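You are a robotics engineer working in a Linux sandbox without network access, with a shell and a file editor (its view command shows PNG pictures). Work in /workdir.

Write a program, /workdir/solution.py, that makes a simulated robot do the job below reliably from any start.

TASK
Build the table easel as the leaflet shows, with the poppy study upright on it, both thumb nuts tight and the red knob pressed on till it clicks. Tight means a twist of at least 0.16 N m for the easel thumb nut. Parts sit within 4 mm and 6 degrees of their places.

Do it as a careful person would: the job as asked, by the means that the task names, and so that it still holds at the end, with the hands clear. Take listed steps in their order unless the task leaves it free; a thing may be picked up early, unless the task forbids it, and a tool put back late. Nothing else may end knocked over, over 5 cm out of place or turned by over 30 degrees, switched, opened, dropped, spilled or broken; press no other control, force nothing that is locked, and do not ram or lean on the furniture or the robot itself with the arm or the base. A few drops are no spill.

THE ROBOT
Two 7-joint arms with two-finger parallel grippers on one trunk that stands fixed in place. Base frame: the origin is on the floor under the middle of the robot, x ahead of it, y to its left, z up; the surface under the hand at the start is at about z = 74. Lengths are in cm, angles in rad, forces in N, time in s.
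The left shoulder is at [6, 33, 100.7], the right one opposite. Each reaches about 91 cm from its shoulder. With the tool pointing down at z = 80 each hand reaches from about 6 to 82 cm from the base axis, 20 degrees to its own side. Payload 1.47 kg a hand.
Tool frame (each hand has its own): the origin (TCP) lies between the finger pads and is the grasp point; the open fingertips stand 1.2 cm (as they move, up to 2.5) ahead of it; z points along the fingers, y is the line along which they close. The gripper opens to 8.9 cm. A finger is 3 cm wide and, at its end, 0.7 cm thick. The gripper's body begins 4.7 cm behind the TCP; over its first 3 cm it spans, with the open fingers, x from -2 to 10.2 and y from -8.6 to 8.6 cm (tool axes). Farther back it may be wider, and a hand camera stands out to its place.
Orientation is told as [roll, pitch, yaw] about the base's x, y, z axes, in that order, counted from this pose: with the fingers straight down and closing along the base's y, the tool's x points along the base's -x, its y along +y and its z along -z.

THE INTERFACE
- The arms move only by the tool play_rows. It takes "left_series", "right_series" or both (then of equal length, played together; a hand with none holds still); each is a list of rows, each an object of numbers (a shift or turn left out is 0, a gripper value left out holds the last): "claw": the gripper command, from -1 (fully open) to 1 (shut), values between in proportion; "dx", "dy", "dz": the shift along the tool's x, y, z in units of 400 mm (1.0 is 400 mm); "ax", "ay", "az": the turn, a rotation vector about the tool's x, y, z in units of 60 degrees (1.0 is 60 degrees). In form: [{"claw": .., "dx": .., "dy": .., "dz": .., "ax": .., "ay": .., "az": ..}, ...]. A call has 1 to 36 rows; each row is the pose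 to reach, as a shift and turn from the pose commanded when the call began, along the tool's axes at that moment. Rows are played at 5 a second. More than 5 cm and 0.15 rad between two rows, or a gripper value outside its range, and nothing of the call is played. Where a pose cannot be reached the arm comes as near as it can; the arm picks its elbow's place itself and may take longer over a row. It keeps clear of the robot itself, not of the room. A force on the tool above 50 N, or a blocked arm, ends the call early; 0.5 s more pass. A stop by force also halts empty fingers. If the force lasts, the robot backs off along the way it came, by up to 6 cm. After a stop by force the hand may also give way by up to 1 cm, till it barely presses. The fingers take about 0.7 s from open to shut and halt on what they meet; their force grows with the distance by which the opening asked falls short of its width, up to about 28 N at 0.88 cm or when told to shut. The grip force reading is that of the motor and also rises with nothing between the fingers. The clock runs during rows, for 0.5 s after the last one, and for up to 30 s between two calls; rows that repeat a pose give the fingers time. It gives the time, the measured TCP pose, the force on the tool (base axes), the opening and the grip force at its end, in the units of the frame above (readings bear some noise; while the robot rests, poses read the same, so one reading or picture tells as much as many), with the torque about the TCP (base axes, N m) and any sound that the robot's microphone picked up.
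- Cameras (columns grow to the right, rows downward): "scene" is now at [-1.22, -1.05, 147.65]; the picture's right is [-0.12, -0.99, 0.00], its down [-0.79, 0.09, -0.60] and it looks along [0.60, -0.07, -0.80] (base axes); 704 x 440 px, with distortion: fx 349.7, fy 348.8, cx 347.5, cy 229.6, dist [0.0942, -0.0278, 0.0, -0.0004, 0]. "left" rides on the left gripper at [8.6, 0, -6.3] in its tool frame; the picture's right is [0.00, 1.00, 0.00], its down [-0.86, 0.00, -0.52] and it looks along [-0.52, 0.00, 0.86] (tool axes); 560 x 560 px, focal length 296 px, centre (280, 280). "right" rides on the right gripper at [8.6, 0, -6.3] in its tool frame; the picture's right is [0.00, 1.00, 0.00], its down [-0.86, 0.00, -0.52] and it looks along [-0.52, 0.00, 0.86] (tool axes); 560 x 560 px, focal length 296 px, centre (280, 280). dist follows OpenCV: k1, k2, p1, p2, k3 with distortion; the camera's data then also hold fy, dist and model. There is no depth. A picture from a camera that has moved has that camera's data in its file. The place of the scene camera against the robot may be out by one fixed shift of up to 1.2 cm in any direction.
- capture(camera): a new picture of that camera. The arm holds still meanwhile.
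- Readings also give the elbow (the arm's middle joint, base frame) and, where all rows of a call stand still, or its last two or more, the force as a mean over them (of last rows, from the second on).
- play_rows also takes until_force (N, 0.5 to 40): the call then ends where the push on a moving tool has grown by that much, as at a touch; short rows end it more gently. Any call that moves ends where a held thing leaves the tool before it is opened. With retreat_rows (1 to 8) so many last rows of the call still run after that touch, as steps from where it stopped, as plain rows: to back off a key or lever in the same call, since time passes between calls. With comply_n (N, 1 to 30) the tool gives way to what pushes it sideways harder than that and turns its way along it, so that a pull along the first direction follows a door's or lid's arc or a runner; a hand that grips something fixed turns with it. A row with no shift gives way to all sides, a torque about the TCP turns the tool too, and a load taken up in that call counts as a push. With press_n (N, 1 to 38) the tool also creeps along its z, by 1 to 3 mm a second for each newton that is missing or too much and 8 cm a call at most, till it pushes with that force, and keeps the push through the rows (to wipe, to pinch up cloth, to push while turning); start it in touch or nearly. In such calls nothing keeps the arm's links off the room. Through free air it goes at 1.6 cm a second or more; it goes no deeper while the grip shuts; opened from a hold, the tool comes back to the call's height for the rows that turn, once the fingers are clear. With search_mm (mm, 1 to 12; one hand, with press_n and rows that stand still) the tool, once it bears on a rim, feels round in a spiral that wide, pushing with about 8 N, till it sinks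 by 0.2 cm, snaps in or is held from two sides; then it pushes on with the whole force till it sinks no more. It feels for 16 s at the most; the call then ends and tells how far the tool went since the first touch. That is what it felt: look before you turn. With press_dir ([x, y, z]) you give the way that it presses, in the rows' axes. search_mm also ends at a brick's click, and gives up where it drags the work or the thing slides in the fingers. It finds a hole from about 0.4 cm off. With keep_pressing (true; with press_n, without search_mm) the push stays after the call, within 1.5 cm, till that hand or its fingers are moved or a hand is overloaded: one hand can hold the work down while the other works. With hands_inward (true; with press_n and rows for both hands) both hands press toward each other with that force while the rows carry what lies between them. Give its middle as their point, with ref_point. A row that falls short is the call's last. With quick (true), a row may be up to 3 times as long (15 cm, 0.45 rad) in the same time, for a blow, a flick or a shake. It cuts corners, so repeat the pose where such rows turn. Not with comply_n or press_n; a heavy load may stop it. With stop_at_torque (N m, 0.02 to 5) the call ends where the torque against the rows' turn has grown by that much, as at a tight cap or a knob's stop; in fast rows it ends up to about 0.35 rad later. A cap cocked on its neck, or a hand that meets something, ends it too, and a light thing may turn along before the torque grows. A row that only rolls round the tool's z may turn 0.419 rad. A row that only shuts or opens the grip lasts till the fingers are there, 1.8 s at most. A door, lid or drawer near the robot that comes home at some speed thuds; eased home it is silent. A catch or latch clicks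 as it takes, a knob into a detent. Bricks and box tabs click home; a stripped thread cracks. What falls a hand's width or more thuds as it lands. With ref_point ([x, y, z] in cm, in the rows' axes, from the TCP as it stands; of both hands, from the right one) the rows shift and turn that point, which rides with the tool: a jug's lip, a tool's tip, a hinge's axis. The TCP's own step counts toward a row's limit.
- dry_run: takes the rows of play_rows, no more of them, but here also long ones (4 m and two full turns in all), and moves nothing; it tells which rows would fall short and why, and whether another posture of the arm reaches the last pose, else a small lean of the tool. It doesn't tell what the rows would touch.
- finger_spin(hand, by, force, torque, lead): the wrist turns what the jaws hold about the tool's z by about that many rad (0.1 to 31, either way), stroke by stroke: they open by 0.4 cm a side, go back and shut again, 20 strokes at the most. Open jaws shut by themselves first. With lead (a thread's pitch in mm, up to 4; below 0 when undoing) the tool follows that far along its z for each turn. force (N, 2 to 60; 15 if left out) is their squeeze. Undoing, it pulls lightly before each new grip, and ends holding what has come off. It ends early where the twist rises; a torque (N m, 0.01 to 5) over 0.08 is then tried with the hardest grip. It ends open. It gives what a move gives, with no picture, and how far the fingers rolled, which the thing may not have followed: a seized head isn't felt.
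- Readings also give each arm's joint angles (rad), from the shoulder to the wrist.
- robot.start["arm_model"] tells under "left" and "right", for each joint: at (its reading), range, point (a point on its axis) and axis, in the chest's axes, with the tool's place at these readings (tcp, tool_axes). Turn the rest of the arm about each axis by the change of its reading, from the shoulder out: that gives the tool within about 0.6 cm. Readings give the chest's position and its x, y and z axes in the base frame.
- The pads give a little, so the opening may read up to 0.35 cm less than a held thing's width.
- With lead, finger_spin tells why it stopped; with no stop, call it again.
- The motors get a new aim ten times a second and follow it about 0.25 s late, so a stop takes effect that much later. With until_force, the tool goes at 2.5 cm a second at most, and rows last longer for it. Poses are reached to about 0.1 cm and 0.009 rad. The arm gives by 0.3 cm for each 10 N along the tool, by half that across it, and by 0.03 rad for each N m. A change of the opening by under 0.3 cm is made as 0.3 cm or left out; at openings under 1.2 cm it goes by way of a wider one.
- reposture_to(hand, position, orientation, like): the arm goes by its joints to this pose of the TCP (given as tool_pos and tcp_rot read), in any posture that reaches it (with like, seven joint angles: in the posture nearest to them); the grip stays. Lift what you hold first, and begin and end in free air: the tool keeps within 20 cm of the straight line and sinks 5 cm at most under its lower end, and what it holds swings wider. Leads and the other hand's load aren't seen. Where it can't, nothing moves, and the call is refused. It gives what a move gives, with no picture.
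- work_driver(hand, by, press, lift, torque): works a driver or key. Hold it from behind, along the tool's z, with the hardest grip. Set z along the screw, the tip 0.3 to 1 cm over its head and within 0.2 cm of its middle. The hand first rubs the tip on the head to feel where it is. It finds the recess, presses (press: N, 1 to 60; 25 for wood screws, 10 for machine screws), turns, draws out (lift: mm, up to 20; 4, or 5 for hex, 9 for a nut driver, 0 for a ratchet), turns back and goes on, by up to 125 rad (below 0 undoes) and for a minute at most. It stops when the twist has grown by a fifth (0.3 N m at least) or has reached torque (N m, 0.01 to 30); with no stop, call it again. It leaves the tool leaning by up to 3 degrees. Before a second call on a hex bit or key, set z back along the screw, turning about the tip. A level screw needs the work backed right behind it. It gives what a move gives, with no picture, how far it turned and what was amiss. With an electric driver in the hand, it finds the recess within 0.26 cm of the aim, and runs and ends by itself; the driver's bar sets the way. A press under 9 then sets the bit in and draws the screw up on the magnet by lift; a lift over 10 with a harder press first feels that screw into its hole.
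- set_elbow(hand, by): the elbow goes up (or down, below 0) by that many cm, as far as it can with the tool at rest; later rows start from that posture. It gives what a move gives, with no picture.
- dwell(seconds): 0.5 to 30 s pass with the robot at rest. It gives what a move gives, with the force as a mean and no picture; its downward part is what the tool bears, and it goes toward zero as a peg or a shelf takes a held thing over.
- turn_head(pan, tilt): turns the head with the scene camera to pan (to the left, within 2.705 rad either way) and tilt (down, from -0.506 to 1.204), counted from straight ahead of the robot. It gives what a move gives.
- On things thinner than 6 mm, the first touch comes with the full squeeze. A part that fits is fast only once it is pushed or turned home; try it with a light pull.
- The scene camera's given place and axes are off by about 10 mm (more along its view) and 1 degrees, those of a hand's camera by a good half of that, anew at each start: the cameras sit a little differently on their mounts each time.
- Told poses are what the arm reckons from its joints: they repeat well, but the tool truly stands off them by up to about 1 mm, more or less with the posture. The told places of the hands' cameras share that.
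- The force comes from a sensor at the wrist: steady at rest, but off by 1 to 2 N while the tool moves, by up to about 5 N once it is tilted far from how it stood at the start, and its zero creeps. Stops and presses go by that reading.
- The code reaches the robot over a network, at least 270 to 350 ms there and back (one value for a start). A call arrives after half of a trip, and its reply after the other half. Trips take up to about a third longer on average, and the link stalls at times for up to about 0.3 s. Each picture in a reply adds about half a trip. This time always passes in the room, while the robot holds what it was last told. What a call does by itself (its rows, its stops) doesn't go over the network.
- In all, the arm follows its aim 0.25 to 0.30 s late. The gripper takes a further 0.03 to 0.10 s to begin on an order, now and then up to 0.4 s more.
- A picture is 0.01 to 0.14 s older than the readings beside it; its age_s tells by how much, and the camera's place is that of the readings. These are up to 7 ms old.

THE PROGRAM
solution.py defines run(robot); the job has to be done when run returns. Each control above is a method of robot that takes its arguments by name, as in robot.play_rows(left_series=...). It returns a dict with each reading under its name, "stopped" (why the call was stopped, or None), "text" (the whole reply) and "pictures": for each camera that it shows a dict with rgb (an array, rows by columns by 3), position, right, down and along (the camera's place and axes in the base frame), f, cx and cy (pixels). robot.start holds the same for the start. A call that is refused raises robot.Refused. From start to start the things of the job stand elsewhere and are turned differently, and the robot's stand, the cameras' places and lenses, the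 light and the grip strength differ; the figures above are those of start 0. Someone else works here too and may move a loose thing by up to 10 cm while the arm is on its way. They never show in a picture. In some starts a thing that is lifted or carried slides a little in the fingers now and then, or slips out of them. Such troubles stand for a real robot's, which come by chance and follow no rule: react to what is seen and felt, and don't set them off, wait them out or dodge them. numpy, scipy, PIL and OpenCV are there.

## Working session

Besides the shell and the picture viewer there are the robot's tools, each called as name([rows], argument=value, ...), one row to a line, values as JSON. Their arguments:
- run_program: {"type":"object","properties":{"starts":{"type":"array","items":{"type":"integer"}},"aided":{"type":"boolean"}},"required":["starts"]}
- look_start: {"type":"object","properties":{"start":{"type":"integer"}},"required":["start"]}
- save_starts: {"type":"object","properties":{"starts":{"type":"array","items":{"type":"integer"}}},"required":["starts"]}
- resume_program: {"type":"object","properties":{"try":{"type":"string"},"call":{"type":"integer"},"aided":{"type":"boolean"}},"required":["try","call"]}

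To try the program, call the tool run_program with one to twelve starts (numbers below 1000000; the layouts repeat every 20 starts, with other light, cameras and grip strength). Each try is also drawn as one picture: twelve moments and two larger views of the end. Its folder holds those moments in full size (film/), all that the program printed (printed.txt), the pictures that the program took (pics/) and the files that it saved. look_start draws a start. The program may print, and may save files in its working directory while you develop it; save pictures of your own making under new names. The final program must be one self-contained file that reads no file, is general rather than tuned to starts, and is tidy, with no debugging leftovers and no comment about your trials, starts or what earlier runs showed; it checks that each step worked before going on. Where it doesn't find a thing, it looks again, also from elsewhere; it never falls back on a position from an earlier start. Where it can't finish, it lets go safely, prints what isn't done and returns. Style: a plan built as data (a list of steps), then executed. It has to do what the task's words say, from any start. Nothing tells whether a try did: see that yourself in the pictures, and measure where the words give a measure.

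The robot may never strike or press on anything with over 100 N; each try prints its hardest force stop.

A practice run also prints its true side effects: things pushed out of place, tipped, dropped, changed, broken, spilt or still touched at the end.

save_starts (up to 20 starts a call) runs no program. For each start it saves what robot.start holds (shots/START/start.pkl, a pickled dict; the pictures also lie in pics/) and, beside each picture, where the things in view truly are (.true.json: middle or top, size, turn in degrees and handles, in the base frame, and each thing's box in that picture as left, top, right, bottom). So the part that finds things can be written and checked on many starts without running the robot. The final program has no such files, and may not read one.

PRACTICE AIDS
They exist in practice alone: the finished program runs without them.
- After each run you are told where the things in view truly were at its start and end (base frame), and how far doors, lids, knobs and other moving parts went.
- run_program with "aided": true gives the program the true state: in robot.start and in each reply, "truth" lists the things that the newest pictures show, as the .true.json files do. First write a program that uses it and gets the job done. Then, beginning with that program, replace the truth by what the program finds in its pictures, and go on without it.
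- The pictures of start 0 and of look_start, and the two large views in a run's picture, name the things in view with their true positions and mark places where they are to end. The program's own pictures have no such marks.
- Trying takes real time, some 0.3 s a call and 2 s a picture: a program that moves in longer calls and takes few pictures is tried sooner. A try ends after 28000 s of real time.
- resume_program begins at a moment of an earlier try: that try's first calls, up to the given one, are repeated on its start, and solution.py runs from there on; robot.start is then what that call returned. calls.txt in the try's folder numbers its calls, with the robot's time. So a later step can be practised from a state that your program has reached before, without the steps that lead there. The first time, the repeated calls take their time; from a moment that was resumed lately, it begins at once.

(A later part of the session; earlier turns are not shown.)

```bash
cd /workdir && cat rp.py fake.py fdrop.py fk.sh mk.py devrun.py dev.py
```

```text
"""replay helpers: rebuilds views from a run's log"""
from dev import *
VERB=[1]
def LOG(*a):
    if VERB[0]: print(*[np.round(x,3).tolist() if isinstance(x,(float,np.ndarray,np.floating)) else x for x in a])
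def SHOW(*a): return ''
exec(compile(source(),'all.py','exec')); open('all.py','w').write(source())
class Replay:
    class Refused(Exception): pass
    def __init__(s,d):
        s.d=d if d.startswith('runs') else 'runs/'+d; s.o=log(s.d); s.start=s.o[0][3]; s.L={e[0]:e for e in s.o}
        if 'left' not in s.start.get('pictures',{}): s.start['pictures']={k:dict(position=[0,0,0],right=X,down=Y,along=Z) for k in('left','right')}
        s.b=Builder(s)
        for a in s.b.arms:
            if gap(a.mount.T,CAMERA)[0]>5: a.mount.T=a.mount.nominal=a.mount.home=CAMERA
    def state(s,name):
        st=pickle.load(open(f'{s.d}/state_{name}.pkl','rb')); b=s.b; sc=b.scene
        for t,(c,g,o,seat) in zip(sc.things,st['things']):
            t.carrier=sc.base if c=='base' else None; t.offset=o; t.seat=seat
            if g is not None: t.guess=Guess(g[1]); t.guess.T=g[0]
        sc.top,sc.bare,sc.near_edge,b.site=st['top'],st['bare'],st['edge'],st['site']
        b.built={k:sc.things[i] for k,i in st['built'].items()}
        for a,T in zip(b.arms,st['mounts']): a.mount.T=T if abs(T[:3,3]).max()>5 else a.mount.nominal@T
        s.at(st['call']); return b
    def at(s,n):
        e=[e for e in s.o if e[0]<=n and isinstance(e[3],dict) and 'left_tool_pos' in e[3]][-1]
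        for a in s.b.arms: a.read(e[3]); a.aim=a.tool
    def capture(s,camera): return {'pictures':{camera:picture(s.d,s.L[s.n])}}
    def view(s,n):
        s.at(n); s.n=n; arm=s.b.arms[s.L[n][2]['camera']=='right']; v=arm.capture(s.b.other(arm)); v.call=n; v.side=arm.side; return v
    def captures(s,a=0,b=1e9): return [e[0] for e in s.o if e[1]=='capture' and a<=e[0]<=b]
"""plans whole jobs against a kinematic stand-in for the robot, without pictures"""
from dev import *
import traceback
VERB=[0]; T0=[0.]
def LOG(*a):
    if VERB[0]>1 or VERB[0] and a[0] in('grasp','clearing','relay','regrip','making room','hand over','base track','rehearsed','drag','seating','viewpoints','viewpoint failed:','====',"retire","TROUBLE"): print('   ',round(T0[0]),*[np.round(x,2).tolist() if isinstance(x,(float,np.ndarray,np.floating)) else x for x in a])
def SHOW(*a): return ''
exec(compile(source(),'all.py','exec')); open('all.py','w').write(source())
class Fake:
    class Refused(Exception): pass
    def __init__(s,start):
        s.start=start; s.state={k:v for k,v in start.items() if k not in('pictures','text')}; s.state['stopped']=None; s.state['text']=''; s.state['heard']='snap'; s.t=0; s.L={k:Linkage(start,k) for k in('left','right')}; s.short=0; s.hits=[]; s.risk=s.carry=0
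    def put(s,side,T,q):
        s.state[side+'_tool_pos']=T[:3,3].copy(); s.state[side+'_tcp_rot']=Rotation.from_matrix(T[:3,:3]@DOWN).as_euler('xyz'); s.state[side+'_joint angles']=q; T0[0]=s.t; return dict(s.state)
    def hit(s,side,q,what):
        arm=s.b.arms[side=='right']; o=s.b.other(arm); things=[t for t in s.b.scene.things if t.guess and t is not arm.load and not(t.carrier is not None and t.carrier is arm.load)]
        tools=s.L[side].forward(q)[0]
        for name,B in [(t.kind.name,t.shape.hull.at(t.T)) for t in things]+[('room',s.b.scene.room()),('other',o.boxes())]:
            g=min(arm.hand().gaps(tools,B).min(),s.L[side].gaps(q,B).min())
            if g<0.0: s.hits.append((what,name,round(float(g),2))); LOG('====','HIT',side,name,np.minimum(arm.hand().gaps(tools,B),s.L[side].gaps(q,B)).round(1))
    def reposture_to(s,hand,position,orientation,like):
        s.hit(hand,np.linspace(s.state[hand+'_joint angles'],like,30),'swing')
        arm=s.b.arms[hand=='right']
        if arm.load: s.risk+=s.b.exposure(arm,np.linspace(arm.joints,like,10)).mean()*(1.1+seconds(np.array(like),arm.joints)); s.carry+=1.1+seconds(np.array(like),arm.joints)
        s.t+=1.1+seconds(np.array(like),np.array(s.state[hand+'_joint angles']))
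        return s.put(hand,pose(position,Rotation.from_euler('xyz',orientation).as_matrix()@DOWN),np.array(like))
    def play_rows(s,until_force=None,**k):
        side='left' if 'left_series' in k else 'right'; arm=s.b.arms[side=='right']; q=arm.joints[None]; rows=k[side+'_series']; s.t+=1+.2*len(rows)
        for r in rows:
            T=arm.aim@from_twist(np.array([r[c] for c in('dx','dy','dz','ax','ay','az')])*np.repeat([40,PI/3],3)); q,ok=s.L[side].follow(q,T[None])
            if not ok[0]: s.short+=1; print('      row falls short',side,T[:3,3].round(1),q.round(2)); break
        if 'claw' in r: s.state[side+'_opening']=max(4.45*(1-r['claw']),s.width if r['claw']>.99 else 0)
        return s.put(side,T,q[0])
    def finger_spin(s,hand,**k): s.t+=150; return dict(s.state,stopped='torque asked for')
class FB(Builder):
    def look(s,*arms): s.robot.t+=.4*len(arms); return []
    def still_there(s,*a): return True
    def examine(s,*a): return True
    def check_base(s): return []
    def screw_down(s,step,stance): s.watch(step,step.gates[-1],stance); s.line_up(step,step.gates[-1],stance); s.robot.t+=150
    def grasp(s,thing,stance): s.robot.width=stance.grip.width; return super().grasp(thing,stance)
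def job(n):
    r=Fake(load(n)); b=r.b=FB(r); b.robot=r; sc=b.scene; sc.measure=lambda views,things,*a,**k:[[] for t in things]; sc.confirms=lambda *a:True
    M,th,sc.bare,sc.top,sc.near_edge=pickle.load(open(f'v/scene{n}.pkl','rb'))
    for t,(name,T) in zip(sc.things,th): assert t.kind.name==name; t.set(T)
    sc.base.guess=Guess(sc.base.T); sc.base.offset=SAME
    t0=time.time(); events=[]
    sh=b.take_up
    def take_up(thing,*a): events.append(thing.kind.name); return sh(thing,*a)
    b.take_up=take_up; mr=b.make_room; b.make_room=lambda:(events.append('['),mr(),events.append(']')); ho=b.hand_over; b.hand_over=lambda *a:(events.append('HAND'),ho(*a))[1]
    dr=b.drag
    def drag(track): events.append('DRAG'); return dr(track)
    b.drag=drag
    try:
        for step in PLAN: LOG('====',step.name); b.do(step)
        res='ok'
    except (Trouble,Impasse) as e:
        res=f'{step.name}: {e}'
        if VERB[0]: traceback.print_exc(limit=-3)
    print(n,res,'| site',np.round(b.site,2) if b.site is not None else None,'t',round(r.t),'cpu',round(time.time()-t0),'short',r.short,'risk %.0f/%.0f'%(r.risk,r.carry),r.hits,events,flush=True)
    return b
def plot(b,label=''):
    S=5; im=np.full((100*S,130*S,3),255,np.uint8); P=lambda c:np.int32(np.c_[(55-c[:,1])*S,(105-c[:,0])*S])
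    ii,jj=np.nonzero(b.scene.bare); pts=P(np.c_[Chart.ORIGIN[0]+ii*.3,Chart.ORIGIN[1]+jj*.3]); ok=((pts>=0)&(pts<(130*S-2,100*S-2))).all(1)
    for d in((0,0),(0,1),(1,0),(1,1)): im[pts[ok,1]+d[0],pts[ok,0]+d[1]]=225
    for t in b.scene.known():
        for c in t.shape.hull.at(t.T).corners(): cv2.polylines(im,[cv2.convexHull(P(c))],True,(0,0,200) if t.carrier else (150,60,0),1,cv2.LINE_AA)
        if not t.carrier: cv2.putText(im,t.kind.name[:4],tuple(P(t.T[None,:3,3])[0]+(4,-4)),0,.35,(0,0,0),1)
    for a in b.arms:
        for c in a.boxes().corners(): cv2.polylines(im,[cv2.convexHull(P(c))],True,(0,170,0),1,cv2.LINE_AA)
    cv2.putText(im,label,(5,15),0,.5,(0,0,0),1); return im
if __name__=='__main__':
    a=sys.argv[1:]; VERB[0]=a.count('-v'); a=[int(x) for x in a if x!='-v']
    for n in a or [n for n in range(20) if os.path.exists(f'v/scene{n}.pkl')]: b=job(n); cv2.imwrite(f'v/fk{n}.png',plot(b,str(n)))
"""fake planner: each kind is dropped in each way of lying, near its place or near its seat, just before its step"""
from fake import *
import copy
def trial(n,only,reps):
    r=Fake(load(n)); b=r.b=FB(r); b.robot=r; sc=b.scene; sc.measure=lambda views,things,*a,**k:[[] for t in things]; sc.confirms=lambda *a:True
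    M,th,sc.bare,sc.top,sc.near_edge=pickle.load(open(f'v/scene{n}.pkl','rb'))
    for t,(name,T) in zip(sc.things,th): t.set(T)
    rnd=np.random.default_rng(n); seen=set(); b.survey=lambda *a:[]; sc.review=lambda *a:None
    for step in PLAN:
        kind=KINDS[step.kind]
        if step.kind not in seen and step.kind not in('base','study') and (not only or step.kind in only):
            seen.add(step.kind)
            for k,rest in list(enumerate(kind.rests))*reps:
                saved=[(t.carrier,t.guess and copy.copy(t.guess),t.offset,t.seat,t.level,t.exit) for t in sc.things],dict(b.built),dict(r.state)
                th=[t for t in sc.loose() if t.kind is kind][0]; p=moved(th.T,kind.middle) if rnd.random()<.7 else sc.base.T[:3,3]; sig=3.
                while 1:
                    T=shift(*(p[:2]+rnd.normal(size=2)*sig),TABLE)@turn(Z,rnd.uniform(0,7))@rest; sig*=1.03
                    if not kind.shape.body.at(T).touch(sc.boxes([th]),0.02) and moved(T,kind.middle)[0]>sc.near_edge+1: break
                th.set(T,level=False); t0=time.time(); s0=r.t; ev=[]; at=th.T[:2,3].round(); r.hits=[]
                ho=b.hand_over; b.hand_over=lambda *a:(ev.append('H'),ho(*a))[1]
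                sd=b.set_down; b.set_down=lambda a,s:(ev.append(a.load.kind.name[:3]),sd(a,s))
                try: b.do(step); res='ok'
                except Impasse as e: res=str(e)
                del b.hand_over,b.set_down
                print(n,step.kind,k,at,res,ev,r.hits or '','t',round(r.t-s0),'cpu',round(time.time()-t0),flush=True)
                for t,s in zip(sc.things,saved[0]): t.carrier,t.guess,t.offset,t.seat,t.level,t.exit=s
                b.built=saved[1]; r.state=saved[2]
                for a in b.arms: a.read(r.state); a.aim=a.tool; a.load=None; a.engaged=False
        b.do(step)
    b.stand_down()
VERB[0]=2*sys.argv.count('-v'); trial(int(sys.argv[1]),[a for a in sys.argv[2:] if a!='-v'],1)
#!/bin/bash
# fake-plan layouts on both cores
cd /workdir; printf "%s\n" "$@" | xargs -P2 -I{} sh -c 'python3 fake.py {} 2>&1 | tail -3 | cut -c1-300' | sort -n
"""mk.py [until] [resume state]: writes the development solution.py"""
import sys, dev
until=sys.argv[1] if len(sys.argv)>1 else ''; res=sys.argv[2] if len(sys.argv)>2 else ''
extra=open(sys.argv[3]).read() if len(sys.argv)>3 else ''
open('/workdir/solution.py','w').write(dev.source()+open('logger.py').read()+open('devrun.py').read()+f'UNTIL={until!r}\nRESUME={res and "/workdir/"+res!r}\n'+extra)
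# development harness, appended to the sources by mk.py
import pickle, time, traceback, os
_F = open("dbg.txt", "w"); _ROBOT = [None]; _N = [0]
def _fmt(x):
    if isinstance(x, np.ndarray): return np.array2string(x, precision=3, suppress_small=True, max_line_width=300).replace("\n", "")
    if isinstance(x, (float, np.floating)): return f"{x:.3f}"
    if isinstance(x, (tuple, list)): return "[" + " ".join(map(_fmt, x)) + "]"
    return str(x)
def LOG(*a):
    r = _ROBOT[0]; _F.write(f"{r.n:4d} {r.t:6.1f} " + " ".join(map(_fmt, a)) + "\n"); _F.flush()
def SHOW(views, sightings):
    _N[0] += 1
    out = []
    for v in views:
        out.append((v.call, [(s.linearise([])[0].astype('f4'), s.miss.astype('f4'), s.trust.astype('f4')) for s in sightings if s.view is v and len(s)]))
    with open("show.pkl", "ab") as f: pickle.dump((_N[0], out), f)
    return f"#{_N[0]}"
_capture = Arm.capture
def _cap(self, other):
    if _ROBOT[0].t > 2700: raise Impasse("dev time limit")
    v = _capture(self, other); v.call = _ROBOT[0].n; return v
Arm.capture = _cap
def save_state(b, name):
    sc = b.scene; ref = lambda c: None if c is None else ('base' if c is sc.base else c.side)
    st = dict(things=[(ref(t.carrier), None if t.guess is None else (t.guess.T, t.guess.nominal), t.offset, t.seat) for t in sc.things],
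              top=sc.top, bare=sc.bare, edge=sc.near_edge, site=b.site, built={k: sc.things.index(t) for k, t in b.built.items()},
              mounts=[a.mount.T for a in b.arms], model={**{k: _START[k] for k in ("arm_model", "chest position", "chest axes")}},
              pos=[_ROBOT[0].last[s + "_tool_pos"] for s in ("left", "right")], call=_ROBOT[0].n)
    pickle.dump(st, open(f"state_{name.replace(' ', '_')}.pkl", "wb")); LOG("STATE", name)
def load_state(b, st):
    sc = b.scene
    for t, (c, g, o, seat) in zip(sc.things, st["things"]):
        t.carrier = sc.base if c == 'base' else None; t.offset = o; t.seat = seat
        if g is not None: t.guess = Guess(g[1]); t.guess.T = g[0]
    sc.top, sc.bare, sc.near_edge, b.site = st["top"], st["bare"], st["edge"], st["site"]
    b.built = {k: sc.things[i] for k, i in st["built"].items()}
    for a, T in zip(b.arms, st["mounts"]): a.mount.T = T if abs(T[:3, 3]).max() > 5 else CAMERA @ T
def run(robot):
    global _START
    robot = _ROBOT[0] = Logged(robot); st = None
    if RESUME:
        st = pickle.load(open(RESUME, "rb")); robot.start = {**st["model"], **robot.start}; robot.n = st["call"]
        robot.start["pictures"] = {s: dict(position=[0, 0, 0], right=X, down=Y, along=Z) for s in ("left", "right")}
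    _START = robot.start
    b = Builder(robot); done = None
    try:
        if st: load_state(b, st)
        else: b.take_stock(); save_state(b, "stock")
        for step in PLAN:
            if step.name in b.built: continue
            LOG("==== STEP", step.name)
            b.do(step); done = step.name; save_state(b, step.name)
            if step.name == UNTIL: break
    except (Trouble, Impasse) as e:
        LOG("GAVE UP", traceback.format_exc()); print("trouble:", e)
    except Exception as e:
        LOG("CRASH", traceback.format_exc()); print("crash:", repr(e))
    if not UNTIL:
        try: b.stand_down()
        except Exception as e: LOG("CRASH", traceback.format_exc()); print("crash:", repr(e))
    print("done up to", done, "t", robot.t, "wall", round(time.time() - robot.t0))
"""development helpers (not part of the solution)"""
import glob,pickle,json,sys,os,time
import numpy as np, cv2
from geo import load, loadpic
def source(parts=None):
    return ''.join(open(f).read() for f in sorted(glob.glob('/workdir/src/[a-y]_*.py')) if parts is None or os.path.basename(f)[0] in parts)
def overlay(sightings,scale=2,crop=None,view=None,gamma=0.8):
    v=view or sightings[0].view
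    im=cv2.resize(v.rgb[:,:,::-1],None,fx=scale,fy=scale,interpolation=cv2.INTER_CUBIC); im=(255*(im/255.)**gamma).astype(np.uint8).copy()
    allp=[]
    for s in sightings:
        if s.view is not v or not len(s): continue
        px,n,_=s.linearise([]); allp.append(px)
        for p,m,t in zip(px,s.miss,s.trust):
            c=(0,255,0) if abs(m)<1.2 and t>0.3 else (0,0,255)
            cv2.circle(im,tuple(np.round(((p+.5)*scale-.5)*16).astype(int)),14,c,-1,cv2.LINE_AA,4)
    if crop is True and allp:
        a=np.vstack(allp); lo=np.maximum(a.min(0)-15,0); hi=a.max(0)+15; crop=(lo[0],hi[0],lo[1],hi[1])
    if crop is not None and crop is not True:
        x0,x1,y0,y1=[int(k*scale) for k in crop]; im=im[y0:y1,x0:x1]
    return im
def tile(ims,out,width=2000,labels=None):
    rows=[];cur=[];w=0
    for k,i in enumerate(ims):
        if labels is not None:
            i=i.copy(); cv2.putText(i,str(labels[k]),(3,14),0,0.5,(0,0,0),3); cv2.putText(i,str(labels[k]),(3,14),0,0.5,(0,255,255),1)
        if cur and w+i.shape[1]>width: rows.append(cur);cur=[];w=0
        cur.append(i);w+=i.shape[1]+3
    rows.append(cur); R=[]
    for r in rows:
        h=max(i.shape[0] for i in r); R.append(np.hstack([np.pad(i,((0,h-i.shape[0]+3),(0,3),(0,0))) for i in r]))
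    w=max(r.shape[1] for r in R); cv2.imwrite(out,np.vstack([np.pad(r,((0,0),(0,w-r.shape[1]),(0,0))) for r in R]))
np.set_printoptions(precision=3,suppress=True,linewidth=200)
def log(d):
    f=open(d+'/log.pkl','rb'); o=[]
    while 1:
        try: o.append(pickle.load(f))
        except (EOFError,pickle.UnpicklingError): break
    files=sorted((g for g in glob.glob(d+'/pics/*.png') if int(os.path.basename(g).split('_')[0])>0),key=lambda g:int(os.path.basename(g).split('_')[0]))
    caps=[e for e in o if e[1]=='capture' and isinstance(e[3],dict)]
    for e,g in zip(caps,files[-len(caps):]): e[3]['file']=g
    return o
def picture(d,entry):
    n,name,k,o=entry; side=k['camera']; assert side in o['file']; p=dict(o['pictures'][side]); p['rgb']=cv2.imread(o['file'])[:,:,::-1].copy(); return p
```

```bash
cd /workdir && time ./fk.sh $(ls v/scene*.pkl | tr -dc '0-9\n')
```

```text
      row falls short left [ 53.5 -13.   98.4] [[ 0.68  1.06  0.1   0.45  0.09  1.83 -2.09]]
      row falls short left [ 53.6 -13.5  98.4] [[ 0.69  1.01  0.08  0.45  0.1   1.81 -2.09]]
      row falls short right [ 44.3 -33.2  79.5] [[-1.64 -0.04  1.78  2.88  0.39 -0.19  2.95]]
0 ok | site [59.   -4.   -0.15] t 1057 cpu 30 short 0 risk 2/91 [] ['ledge', 'DRAG', '[', 'nut', ']', 'brace', 'brace', 'clamp']
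1 ok | site [ 51.5 -10.    0.3] t 1002 cpu 28 short 0 risk 2/76 [] ['ledge', 'brace', 'DRAG', '[', ']', 'brace']
2 ok | site [56.5 -7.   0. ] t 976 cpu 24 short 0 risk 1/77 [] ['ledge', 'brace', 'DRAG', '[', ']']
3 ok | site [ 54. -10.   0.] t 953 cpu 23 short 0 risk 2/71 [] ['DRAG', '[', ']', 'brace']
4 ok | site [56.5 -4.   0. ] t 1075 cpu 29 short 0 risk 2/89 [] ['ledge', 'rail', 'DRAG', '[', ']', 'brace', 'brace', 'clamp', 'knob']
5 ok | site [54.   -4.   -0.15] t 969 cpu 24 short 0 risk 1/82 [] ['DRAG', '[', ']', 'brace']
6 ok | site [54.  -7.   0.3] t 978 cpu 26 short 0 risk 1/85 [] ['ledge', 'DRAG', '[', ']', 'brace']
7 ok | site [51.5  -7.   -0.15] t 1034 cpu 29 short 0 risk 3/87 [] ['ledge', 'brace', 'DRAG', '[', ']', 'brace', 'clamp']
8 ok | site [54.   -7.   -0.15] t 953 cpu 26 short 0 risk 1/75 [] ['DRAG', '[', 'ledge', ']', 'brace']
9 ok | site [54.  -4.  -0.3] t 1032 cpu 28 short 0 risk 4/88 [] ['ledge', 'rail', 'DRAG', '[', ']', 'brace', 'brace', 'clamp']
10 ok | site [59.  -7.  -0.3] t 998 cpu 27 short 0 risk 1/79 [] ['DRAG', '[', ']', 'brace']
11 ok | site [56.5 -4.   0. ] t 929 cpu 23 short 0 risk 0/72 [] ['ledge', 'DRAG', '[', ']']
12 ok | site [49.  -7.   0.3] t 1019 cpu 26 short 0 risk 1/76 [] ['ledge', 'DRAG', '[', ']', 'brace', 'brace']
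14 ok | site [54.  2.  0.] t 1026 cpu 26 short 0 risk 5/86 [] ['ledge', 'rail', 'brace', 'DRAG', '[', ']', 'brace']
15 ok | site [ 51.5 -10.    0. ] t 983 cpu 27 short 0 risk 1/81 [] ['ledge', 'DRAG', '[', ']', 'brace']
16 ok | site [54. -4.  0.] t 1121 cpu 31 short 1 risk 3/98 [] ['ledge', 'brace', 'beaker', 'DRAG', 'DRAG', '[', ']', 'brace', 'clamp', 'knob']
17 ok | site [59.  -7.  -0.3] t 943 cpu 22 short 0 risk 1/72 [] ['DRAG', '[', ']', 'brace']
18 ok | site [59.  -4.  -0.3] t 981 cpu 24 short 0 risk 1/73 [] ['DRAG', '[', ']', 'brace']
19 ok | site [ 56.5 -10.    0.3] t 968 cpu 23 short 3 risk 1/80 [] ['DRAG', '[', ']']
real	4m22.133s
user	8m11.789s
sys	0m10.964s
```

```bash
cd /workdir && cat src/h_motion.py; cat logger.py
```

```text
# ---------------------------------------------------------------------------- planning moves

@dataclass(eq=False)
class Stance:
    """How an arm meets a part: the tool's pose there, and its pose and posture on the approach."""
    arm: Arm
    grip: Grip
    T: np.ndarray
    hover: np.ndarray
    q: np.ndarray
    cost: float
    tag: int = 0

    def sweep(self):
        """The room that the arm takes from the approach to the part."""
        linkage, way = self.arm.linkage, self.hover[:3, 3] - self.T[:3, 3]
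        q = np.vstack([self.q, linkage.follow(self.q[None], self.T[None])[0]])
        hand = hand_boxes(self.grip.width + 2 * self.grip.play)
        return linkage.links(q) + hand.at(along(self.T, way, np.linspace(0, 1, 4)))


def seconds(q, other):
    """About how long an arm takes between two postures."""
    return abs(q - other).max(-1) / 0.75


class Mover:
    """Plans and makes the arms' moves through free air."""

    def __init__(self, robot, scene):
        self.scene = scene
        self.arms = [Arm(robot, "left"), Arm(robot, "right")]
        self.trunk = Boxes.of(((-12, -50, 60), (15, 50, 76)), ((-10, -9, 60), (6, 9, 160)), *(
            arm.linkage.shoulder + [(-8, -8, -27), (8, 8, 8)] for arm in self.arms))
        self.random = np.random.default_rng(1)

    def other(self, arm):
        return self.arms[arm is self.arms[0]]

    def obstacles(self, arm):
        return self.scene.room() + self.scene.boxes([arm.load])

    def postures(self, arm, tools, obstacles, way=None):
        """The easiest clear posture for each tool pose, and its cost: infinite if there is none.
        With a way, the posture is that for the pose shifted by it, and must lead back."""
        best, costs = np.zeros((len(tools), 7)), np.full(len(tools), np.inf)
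        if not len(tools):
            return best, costs
        linkage = arm.linkage
        index, q = linkage.solve(tools)
        cost = np.zeros(len(index))
        for share in (0, 0.5, 1) if len(index) and way is not None else [0] * bool(len(index)):
            if share:
                q, reached = linkage.follow(q, along(tools[index], way, [share])[:, 0], 5)
                cost[~reached] = np.inf
            room = linkage.gaps(q, obstacles)
            cost += np.where(room > 1, 0.05 * (3 - room), np.inf)
            cost += linkage.strain(q)[0] / (1 if way is None else 3)
        cost += 0.08 * seconds(q, arm.joints)
        for k in np.argsort(-cost):
            best[index[k]], costs[index[k]] = q[k], cost[k]
        return best, costs

    def stances(self, wishes, parts, way, things):
        """Stances for the wishes (arm, grip) on a part at any of its poses, coming from way and
        clear of the things' boxes. Each is tagged with the index of its pose."""
        room = self.scene.room() + self.trunk
        shares = np.linspace(0, 1, int(np.linalg.norm(way) / 2.5) + 2)
        clear = {}
        for grip in {grip: None for _, grip in wishes}:
            hand = hand_boxes(grip.width + 2 * grip.play) + hand_boxes(grip.width)[:4]
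            tools = np.reshape(parts, (-1, 4, 4)) @ grip.T
            tags = np.flatnonzero((tools[:, 2, 2] < 0.05) & (hand.gaps(tools, room, 0.2) > 0.05))
            gaps = hand.gaps(along(tools[tags], way, shares), things, 1.3).reshape(-1, len(shares))
            clear[grip] = [(tag, tools[tag], grip.cost + 1.5 * max(0.7 - gap.min(), 0))
                           for tag, gap in zip(tags, gaps) if gap.min() > 0.08 and gap[-1] > 0.6]
        found = []
        for arm in self.arms:
            options = [(grip, *entry) for who, grip in wishes if who is arm for entry in clear[grip]]
            q, costs = self.postures(arm, np.array([o[2] for o in options]),
                                     self.scene.room() + things, way)
            found += [Stance(arm, grip, T, pose(way) @ T, q[k], cost + costs[k], tag)
                      for k, (grip, tag, T, cost) in enumerate(options) if costs[k] < np.inf]
        return sorted(found, key=lambda stance: stance.cost)

    def gaps(self, arm, q, obstacles):
        """Tool poses for the postures, and the least gap between arm and obstacles in each."""
        tools = arm.linkage.forward(q)[0]
        return tools, np.minimum(arm.hand().gaps(tools, obstacles + self.trunk, 3.5),
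                                 arm.linkage.gaps(q, obstacles, 3.5))

    def passable(self, arm, a, b, obstacles):
        """Whether the joints can go straight from one posture to another. The gap to the
        obstacles may be small near the ends and must be wide between them."""
        tools, gaps = self.gaps(arm, np.linspace(a, b, int(abs(b - a).max() / 0.05) + 3), obstacles)
        gone = np.r_[0, np.cumsum(np.linalg.norm(np.diff(tools[:, :3, 3], axis=0), axis=1))]
        needed = np.minimum(gaps[0] + 0.15 * gone, gaps[-1] + 0.15 * (gone[-1] - gone))
        return (gaps > np.minimum(needed - np.clip(needed / 2, 0.05, 0.4), 3.2)).all()

    def raised(self, arm, q):
        """The posture, and the same with the hand higher up or drawn in."""
        T = arm.linkage.forward(q[None])[0][0]
        inward = unit((arm.linkage.shoulder - T[:3, 3]) * (1, 1, 0))
        ways = [7 * Z, 15 * Z + 4 * inward, 24 * Z + 12 * inward, 4 * Z - 12 * T[:3, 2],
                8 * Z + 12 * inward, -5 * T[:3, 2], 10 * Z + 8 * X]
        goals = np.array([pose(way) @ T for way in ways])
        others, reached = arm.linkage.follow(np.tile(q, (len(goals), 1)), goals, 10)
        return np.vstack([q, others[reached]])

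    def exposure(self, arm, q):
        """For each posture, how near the load is to being carried off the table top: 0 to 1."""
        kind = arm.load.kind
        x, _, z, _ = (arm.linkage.forward(q)[0] @ arm.load.local @ np.r_[kind.middle, 1]).T
        margin = x - self.scene.near_edge - 0.4 * kind.half.max() - 0.25 * (z - TABLE)
        return 1 / (1 + np.exp(margin / 2.5))

    def route(self, arm, q, obstacles):
        """The quickest clear list of postures that leads to q, or None. Loads stay over the
        table where they can."""
        linkage, random, n = arm.linkage, self.random, 90
        starts, ends = self.raised(arm, arm.joints), self.raised(arm, q)
        share = np.clip(random.uniform(-0.2, 1.2, (n, 1)) + random.normal(0, 0.3, (n, 7)), 0, 1)
        mixed = (1 - share) * random.choice(starts, n) + share * random.choice(ends, n)
        mixed[:, 1] -= random.uniform(0, 0.7, n)
        mixed[:, 0] += random.normal(0, 0.2, n)
        nodes = np.vstack([starts[1:], ends[1:], np.clip(mixed, linkage.low, linkage.high)])
        nodes = np.vstack([arm.joints, q, nodes[self.gaps(arm, nodes, obstacles)[1] > 2.5]])
        costs = 1.2 + seconds(nodes[:, None], nodes) + 0.05 * abs(nodes[:, None] - nodes).sum(2)
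        if arm.load:
            middles = (nodes[:, None] + nodes).reshape(-1, 7) / 2
            risk = self.exposure(arm, middles).reshape(costs.shape)
            costs *= 1 + 2 * risk + risk.diagonal() + risk.diagonal()[:, None]
        passable = functools.cache(lambda a, b: self.passable(arm, nodes[a], nodes[b], obstacles))
        for _ in range(400):
            lengths, onward = dijkstra(costs, indices=1, return_predecessors=True)
            if lengths[0] == np.inf:
                break
            route = [0]
            while route[-1] != 1:
                route.append(onward[route[-1]])
            closed = next((leg for leg in zip(route, route[1:]) if not passable(*leg)), None)
            if closed is None:
                return nodes[route[1:]]
            costs[closed] = costs[closed[::-1]] = np.inf
        return None

    def go(self, arm, goal, q):
        """Swings the arm to a pose and posture; tells whether there was a clear way."""
        route = self.route(arm, q, self.obstacles(arm) + self.other(arm).boxes())
        for stop in [] if route is None else route:
            arm.swing(stop, goal if np.array_equal(stop, q) else None)
        return route is not None

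    def travel(self, arm, goal, q, needed=Boxes(), opening=WIDE_OPEN):
        """Takes the tool to the goal in posture q. The other arm makes way unless it is engaged;
        needed is further room that it must not take up. An empty hand travels wide open, or with
        the given opening where it would not fit otherwise."""
        other = self.other(arm)
        self.withdraw(arm)
        fixed = self.obstacles(arm) + (other.boxes() if other.engaged else Boxes())
        if not arm.load and hand_boxes(WIDE_OPEN).at(goal).touch(fixed, 1.2):
            arm.set_fingers(min(opening, arm.opening))
        else:
            self.spread(arm)
        there = arm.linkage.links(q[None]) + arm.hand().at(goal)
        crowded = (there + needed).touch(other.boxes(), 2.5) and not other.engaged
        if crowded or not self.go(arm, goal, q):
            if not other.engaged:
                self.retire(other, there + needed)
            if there.touch(other.boxes()) or not self.go(arm, goal, q):
                raise NoWay(f"there is no clear way for the {arm.side} arm")
        self.spread(arm)

    def attempt_travel(self, arm, goal, q):
        """Travels if there is a way, and tells whether there was."""
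        try:
            self.travel(arm, goal, q)
            return True
        except NoWay as trouble:
            LOG("no way:", trouble)
            return False

    def spread(self, arm):
        """Opens an empty hand wide, out of its camera's way, where there is room."""
        obstacles = self.obstacles(arm) + self.other(arm).boxes()
        if not arm.load and not hand_boxes(WIDE_OPEN).at(arm.tool).touch(obstacles, 0.8):
            arm.set_fingers(WIDE_OPEN)

    def retire(self, arm, taken=Boxes(), first_try=True):
        """Takes an arm to its own side, out of the taken room; the other goes first if it bars
        the way."""
        self.withdraw(arm)
        spots = (32, 44, 108), (27, 58, 112), (15, 66, 116)
        for margin, (x, y, z) in itertools.product((2.5, 0.1), spots):
            spot = pose((x, np.sign(arm.linkage.shoulder[1]) * y, z), DOWN)
            if gap(spot, arm.tool)[0] < 3 and not arm.boxes().touch(taken, margin):
                return
            obstacles = self.obstacles(arm) + self.other(arm).boxes() + taken.grown(margin - 1)
            tools = np.array([spot @ turn(Z, k * PI / 6) for k in range(12)])
            q, costs = self.postures(arm, tools, obstacles)
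            costs[arm.hand().gaps(tools, obstacles) < 1] = np.inf
            best = np.argmin(costs + 0.3 * seconds(q, arm.joints))
            if costs[best] < np.inf and self.go(arm, tools[best], q[best]):
                return
        if not first_try or self.other(arm).engaged:
            raise NoWay(f"the {arm.side} arm cannot make way")
        self.retire(self.other(arm), first_try=False)
        self.withdraw(arm, 2.5)
        self.retire(arm, taken, False)

    def withdraw(self, arm, wanted=0.5):
        """Backs the hand out in a straight line, if it stands close to anything."""
        obstacles = self.obstacles(arm) + self.other(arm).boxes()
        now = arm.hand().at(arm.tool).clearance(obstacles).min()
        if now >= wanted:
            return
        back, inward = -arm.tool[:3, 2], unit((arm.linkage.shoulder - arm.tool[:3, 3]) * (1, 1, 0))
        lengths, options = np.arange(1.0, 21.0), []
        for rank, way in enumerate(unit([back, Z, back + Z, back + 0.5 * inward, Z + inward, inward])):
            tools = along(arm.tool, way, lengths)
            q, reached = arm.linkage.follow(np.tile(arm.joints, (len(tools), 1)), tools, 8)
            gaps, links = arm.hand().gaps(tools, obstacles), arm.linkage.gaps(q, obstacles)
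            worst = np.minimum.accumulate(np.where(reached, np.minimum(gaps, links), -9))
            merit = np.minimum(gaps, 2.2) + 8 * np.minimum(worst - min(now, 0.25), 0)
            options += zip(merit - 0.03 * lengths - 0.1 * rank, tools)
        arm.move(max(options, key=lambda option: option[0])[1], step=2.5)

    def crossed(self, arm, q, taken):
        """For each posture, whether the taken room lies between it and the arm's own side."""
        outward = -np.sign(arm.linkage.shoulder[1] * arm.linkage.axes[0, 2])
        swung = (q[:, None] - np.outer([0.15, 0.3, 0.5], [outward, 0.3, 0, 0, 0, 0, 0])).reshape(-1, 7)
        return self.gaps(arm, swung, taken)[1].reshape(-1, 3).min(1) < 2.5

    def viewpoint(self, arm, point, taken, flaw, reach=(15, 25), heights=(0.25, 1.15)):
        """A tool pose and posture from which the arm's camera sees a point, with the arm clear of
        the taken room. flaw(tool) rates what the picture would lack."""
        n, random = 800, self.random
        bearing, height = random.uniform(-PI, PI, n), random.uniform(*heights, n)
        out = np.column_stack([np.cos(bearing) * np.cos(height), np.sin(bearing) * np.cos(height),
                               np.sin(height)])
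        sight = unit(random.normal(size=(n, 3)) * 0.12 - out)
        right = unit(np.cross(random.normal(size=(n, 3)) * 0.8 - Z, sight))
        cameras = np.tile(SAME, (n, 1, 1))
        cameras[:, :3] = np.stack([right, np.cross(sight, right), sight,
                                   point + out * random.uniform(*reach, (n, 1))], 2)
        tools = np.vstack([[arm.tool], cameras @ inv(CAMERA)])
        obstacles = self.obstacles(arm) + taken
        hand = arm.hand() + hand_boxes(1.5)[:8]
        clear = (hand.gaps(tools, obstacles + self.trunk, 2.5) > 2.2) & (tools[:, 2, 2] < 0.1)
        here = clear[0] and not arm.linkage.links(arm.joints[None]).touch(obstacles, 1.5)
        tools = tools[1:][clear[1:]][:250]
        q, costs = self.postures(arm, tools, obstacles + taken.grown(1.5))
        costs += 0.3 + 0.05 * seconds(q, arm.joints) + 3 * self.crossed(arm, q, taken)
        costs += 2 * ((q[:, 5] < -1.1) & (tools[:, 2, 2] > -0.2))    # the robot shuns this posture
        options = [(costs[k] + flaw(tools[k]), tools[k], q[k])
                   for k in np.argsort(costs)[:30] if costs[k] < np.inf]
        options += [(flaw(arm.tool), arm.tool, None)] * bool(here)
        LOG("viewpoints", len(tools), len(options), np.sort([o[0] for o in options])[:3])
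        return [option[1:] for option in sorted(options, key=lambda option: option[0])]

    def take_viewpoint(self, arm, *arguments, **options):
        """Goes to the best viewpoint that there is a way to; tells whether there was any."""
        return any(q is None or self.attempt_travel(arm, tool, q)
                   for tool, q in self.viewpoint(arm, *arguments, **options)[:6])


import pickle, time, os
class Logged:
    """development only: records every call"""
    def __init__(s, robot):
        s.r = robot; s.start = robot.start; s.Refused = robot.Refused; s.n = 0; s.t = robot.start.get("time_s", 0); s.t0 = time.time()
        s.last = robot.start; s.f = open("log.pkl", "wb"); s.put("start", {}, robot.start)
    def put(s, name, k, o):
        if isinstance(o, dict):
            o = dict(o); o["pictures"] = {c: {a: b for a, b in p.items() if a != "rgb"} for c, p in (o.get("pictures") or {}).items()}
        pickle.dump((s.n, name, k, o), s.f); s.f.flush()
    def __getattr__(s, name):
        f = getattr(s.r, name)
        def g(**k):
            s.n += 1
            try: o = f(**k)
            except s.Refused as e:
                s.put(name, k, str(e)); raise
            s.t = o.get("time_s", s.t); s.put(name, k, o)
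            if "left_tool_pos" in o: s.last = o
            return o
        return g
```

```bash
cd /workdir && cat w9.py w10.py | head -80; for s in 64 66 69 72; do echo == $s; grep -E "TROUBLE|GAVE UP|CRASH|found again|missed|relay|regrip|hand over|making room|review:" runs/022_start$s/dbg.txt | cut -c1-200; done
```

```text
from rp import *
for run,n in (('022_start65',172),('022_start72',455),('022_start72',603)):
    R=Replay(run); e=R.L[n]; a=e[2]; side=a['hand']
    R.at(n-1); arm=R.b.arms[side=='right']; q0=arm.joints.copy(); T0=arm.tool
    R.at(n); print(run,n,side,'\n from',q0.round(2),T0[:3,3].round(1),'\n like',np.round(a['like'],2),np.round(a['position'],1),'\n got ',arm.joints.round(2),arm.tool[:3,3].round(1)); print(e[3]['text'][:300].replace('\n',' | '))
    print(' low',arm.linkage.low.round(2),'high',arm.linkage.high.round(2))
from dev import *
import glob
rows=[]
for d in sorted(glob.glob('runs/020_*')+glob.glob('runs/022_*')):
    o=log(d)
    for e in o:
        if e[1]=='reposture_to':
            a=e[2]; s=a['hand']
            if isinstance(e[3],dict) and s+'_joint angles' in e[3]:
                dev=abs(np.array(e[3][s+'_joint angles'])-a['like']).max()
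            else: dev=-1
            rows.append((dev,*a['like'],*a['position'],s=='right'))
r=np.array(rows); np.save('v/repost.npy',r); print(len(r))
for lo,hi in ((-2,-0.94),(-0.94,-0.85),(-0.85,-0.75),(-0.75,-0.6),(-0.6,-0.3),(-0.3,3)):
    k=(r[:,2]>lo)&(r[:,2]<=hi); print(lo,hi,k.sum(),'astray',(r[k,0]>0.8).sum(),'mild',((r[k,0]>0.25)&(r[k,0]<=0.8)).sum(),'refused',(r[k,0]<0).sum())
np.set_printoptions(suppress=True,linewidth=200,precision=2)
print(r[r[:,0]>0.5])
print(r[r[:,0]<0][:60])
== 64
  83  159.1 found again: base [59.837 -9.    74.006] [ 0.001 -0.     1.   ] True
 192  336.1 relay brace
 200  348.2 regrip brace
 238  409.4 TROUBLE the pin slipped out of the fingers
 250  426.7 found again: pin [ 53.567 -21.015  74.795] [-0.653  0.153 -0.741] False
 250  426.7 relay pin
 250  426.7 TROUBLE no hand can get at the pin
 252  426.7 relay pin
 252  426.7 TROUBLE no hand can get at the pin
 267  465.7 relay pin
 277  481.6 found again: pin [ 53.622 -21.007  74.84 ] [0.123 0.146 0.982] False
 277  481.6 TROUBLE no hand can get at the pin
 291  518.0 relay pin
 291  518.0 TROUBLE no hand can get at the pin
 305  550.7 relay pin
 305  550.7 TROUBLE no hand can get at the pin
 305  550.7 GAVE UP Traceback (most recent call last):
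== 66
  56  120.2 found again: base [56.05  -8.795 73.967] [-0. -0.  1.] True
 159  303.5 relay brace
 168  317.1 regrip brace
 489 1102.2 TROUBLE the study slipped out of the fingers
 501 1119.8 found again: study [ 92.497 -39.917  81.74 ] [-0.687  0.691 -0.222] False
 501 1119.8 relay study
 538 1214.2 TROUBLE the study cannot be found
 540 1214.2 relay study
 577 1312.6 TROUBLE the study cannot be found
 591 1349.4 relay study
 591 1349.4 TROUBLE no hand can get at the study
 593 1349.4 relay study
 593 1349.4 TROUBLE no hand can get at the study
 607 1383.0 relay study
 607 1383.0 TROUBLE no hand can get at the study
 607 1383.0 GAVE UP Traceback (most recent call last):
== 69
  73  148.1 missed
 108  196.6 found again: upright [57.349 29.973 74.804] [-1. -0.  0.] True
 135  235.7 relay brace
 145  253.6 regrip brace
 175  310.5 relay brace
 183  322.9 regrip brace
 334  544.6 TROUBLE in put_in the pin does not go in
 336  548.5 TROUBLE the pin does not go in
 370  602.5 found again: base [53.963 -4.221 73.907] [-0.002 -0.003  1.   ] True
 370  602.5 review: rail is doubtful
 378  617.8 TROUBLE the pin is not in its place
 389  633.7 found again: pin [49.486  1.658 77.1  ] [0.041 0.038 0.998] False
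 389  633.7 review: nut is doubtful
 389  633.7 relay pin
 400  657.2 regrip pin
 551  914.9 TROUBLE in put_in the pin does not go in
 553  918.6 TROUBLE the pin does not go in
 664 1109.4 TROUBLE in put_in the pin does not go in
 666 1113.4 TROUBLE the pin does not go in
 780 1308.2 TROUBLE in put_in the pin does not go in
 782 1312.2 TROUBLE the pin does not go in
 893 1503.7 TROUBLE in put_in the pin does not go in
 895 1508.2 TROUBLE the pin does not go in
 895 1508.2 GAVE UP Traceback (most recent call last):
== 72
  32   74.5 found again: base [ 48.322 -11.869  73.994] [-0.001 -0.002  1.   ] True
 100  188.9 relay brace
 112  211.1 regrip brace
 147  269.2 relay brace
 156  286.6 regrip brace
 455 1048.8 TROUBLE the right arm was stopped or went astray
 575 1247.5 found again: beaker [ 52.281 -40.031  80.197] [ 0. -0. -1.] True
 575 1247.5 relay beaker
 583 1261.1 regrip beaker
 583 1261.1 hand over beaker
 602 1292.2 regrip beaker
 603 1296.8 TROUBLE the right arm was stopped or went astray
 623 1336.7 regrip beaker
 646 1378.9 found again: beaker [52.856 23.958 80.194] [ 0.  0. -1.] True
 646 1378.9 relay beaker
 654 1390.0 regrip beaker
 654 1390.0 hand over beaker
```

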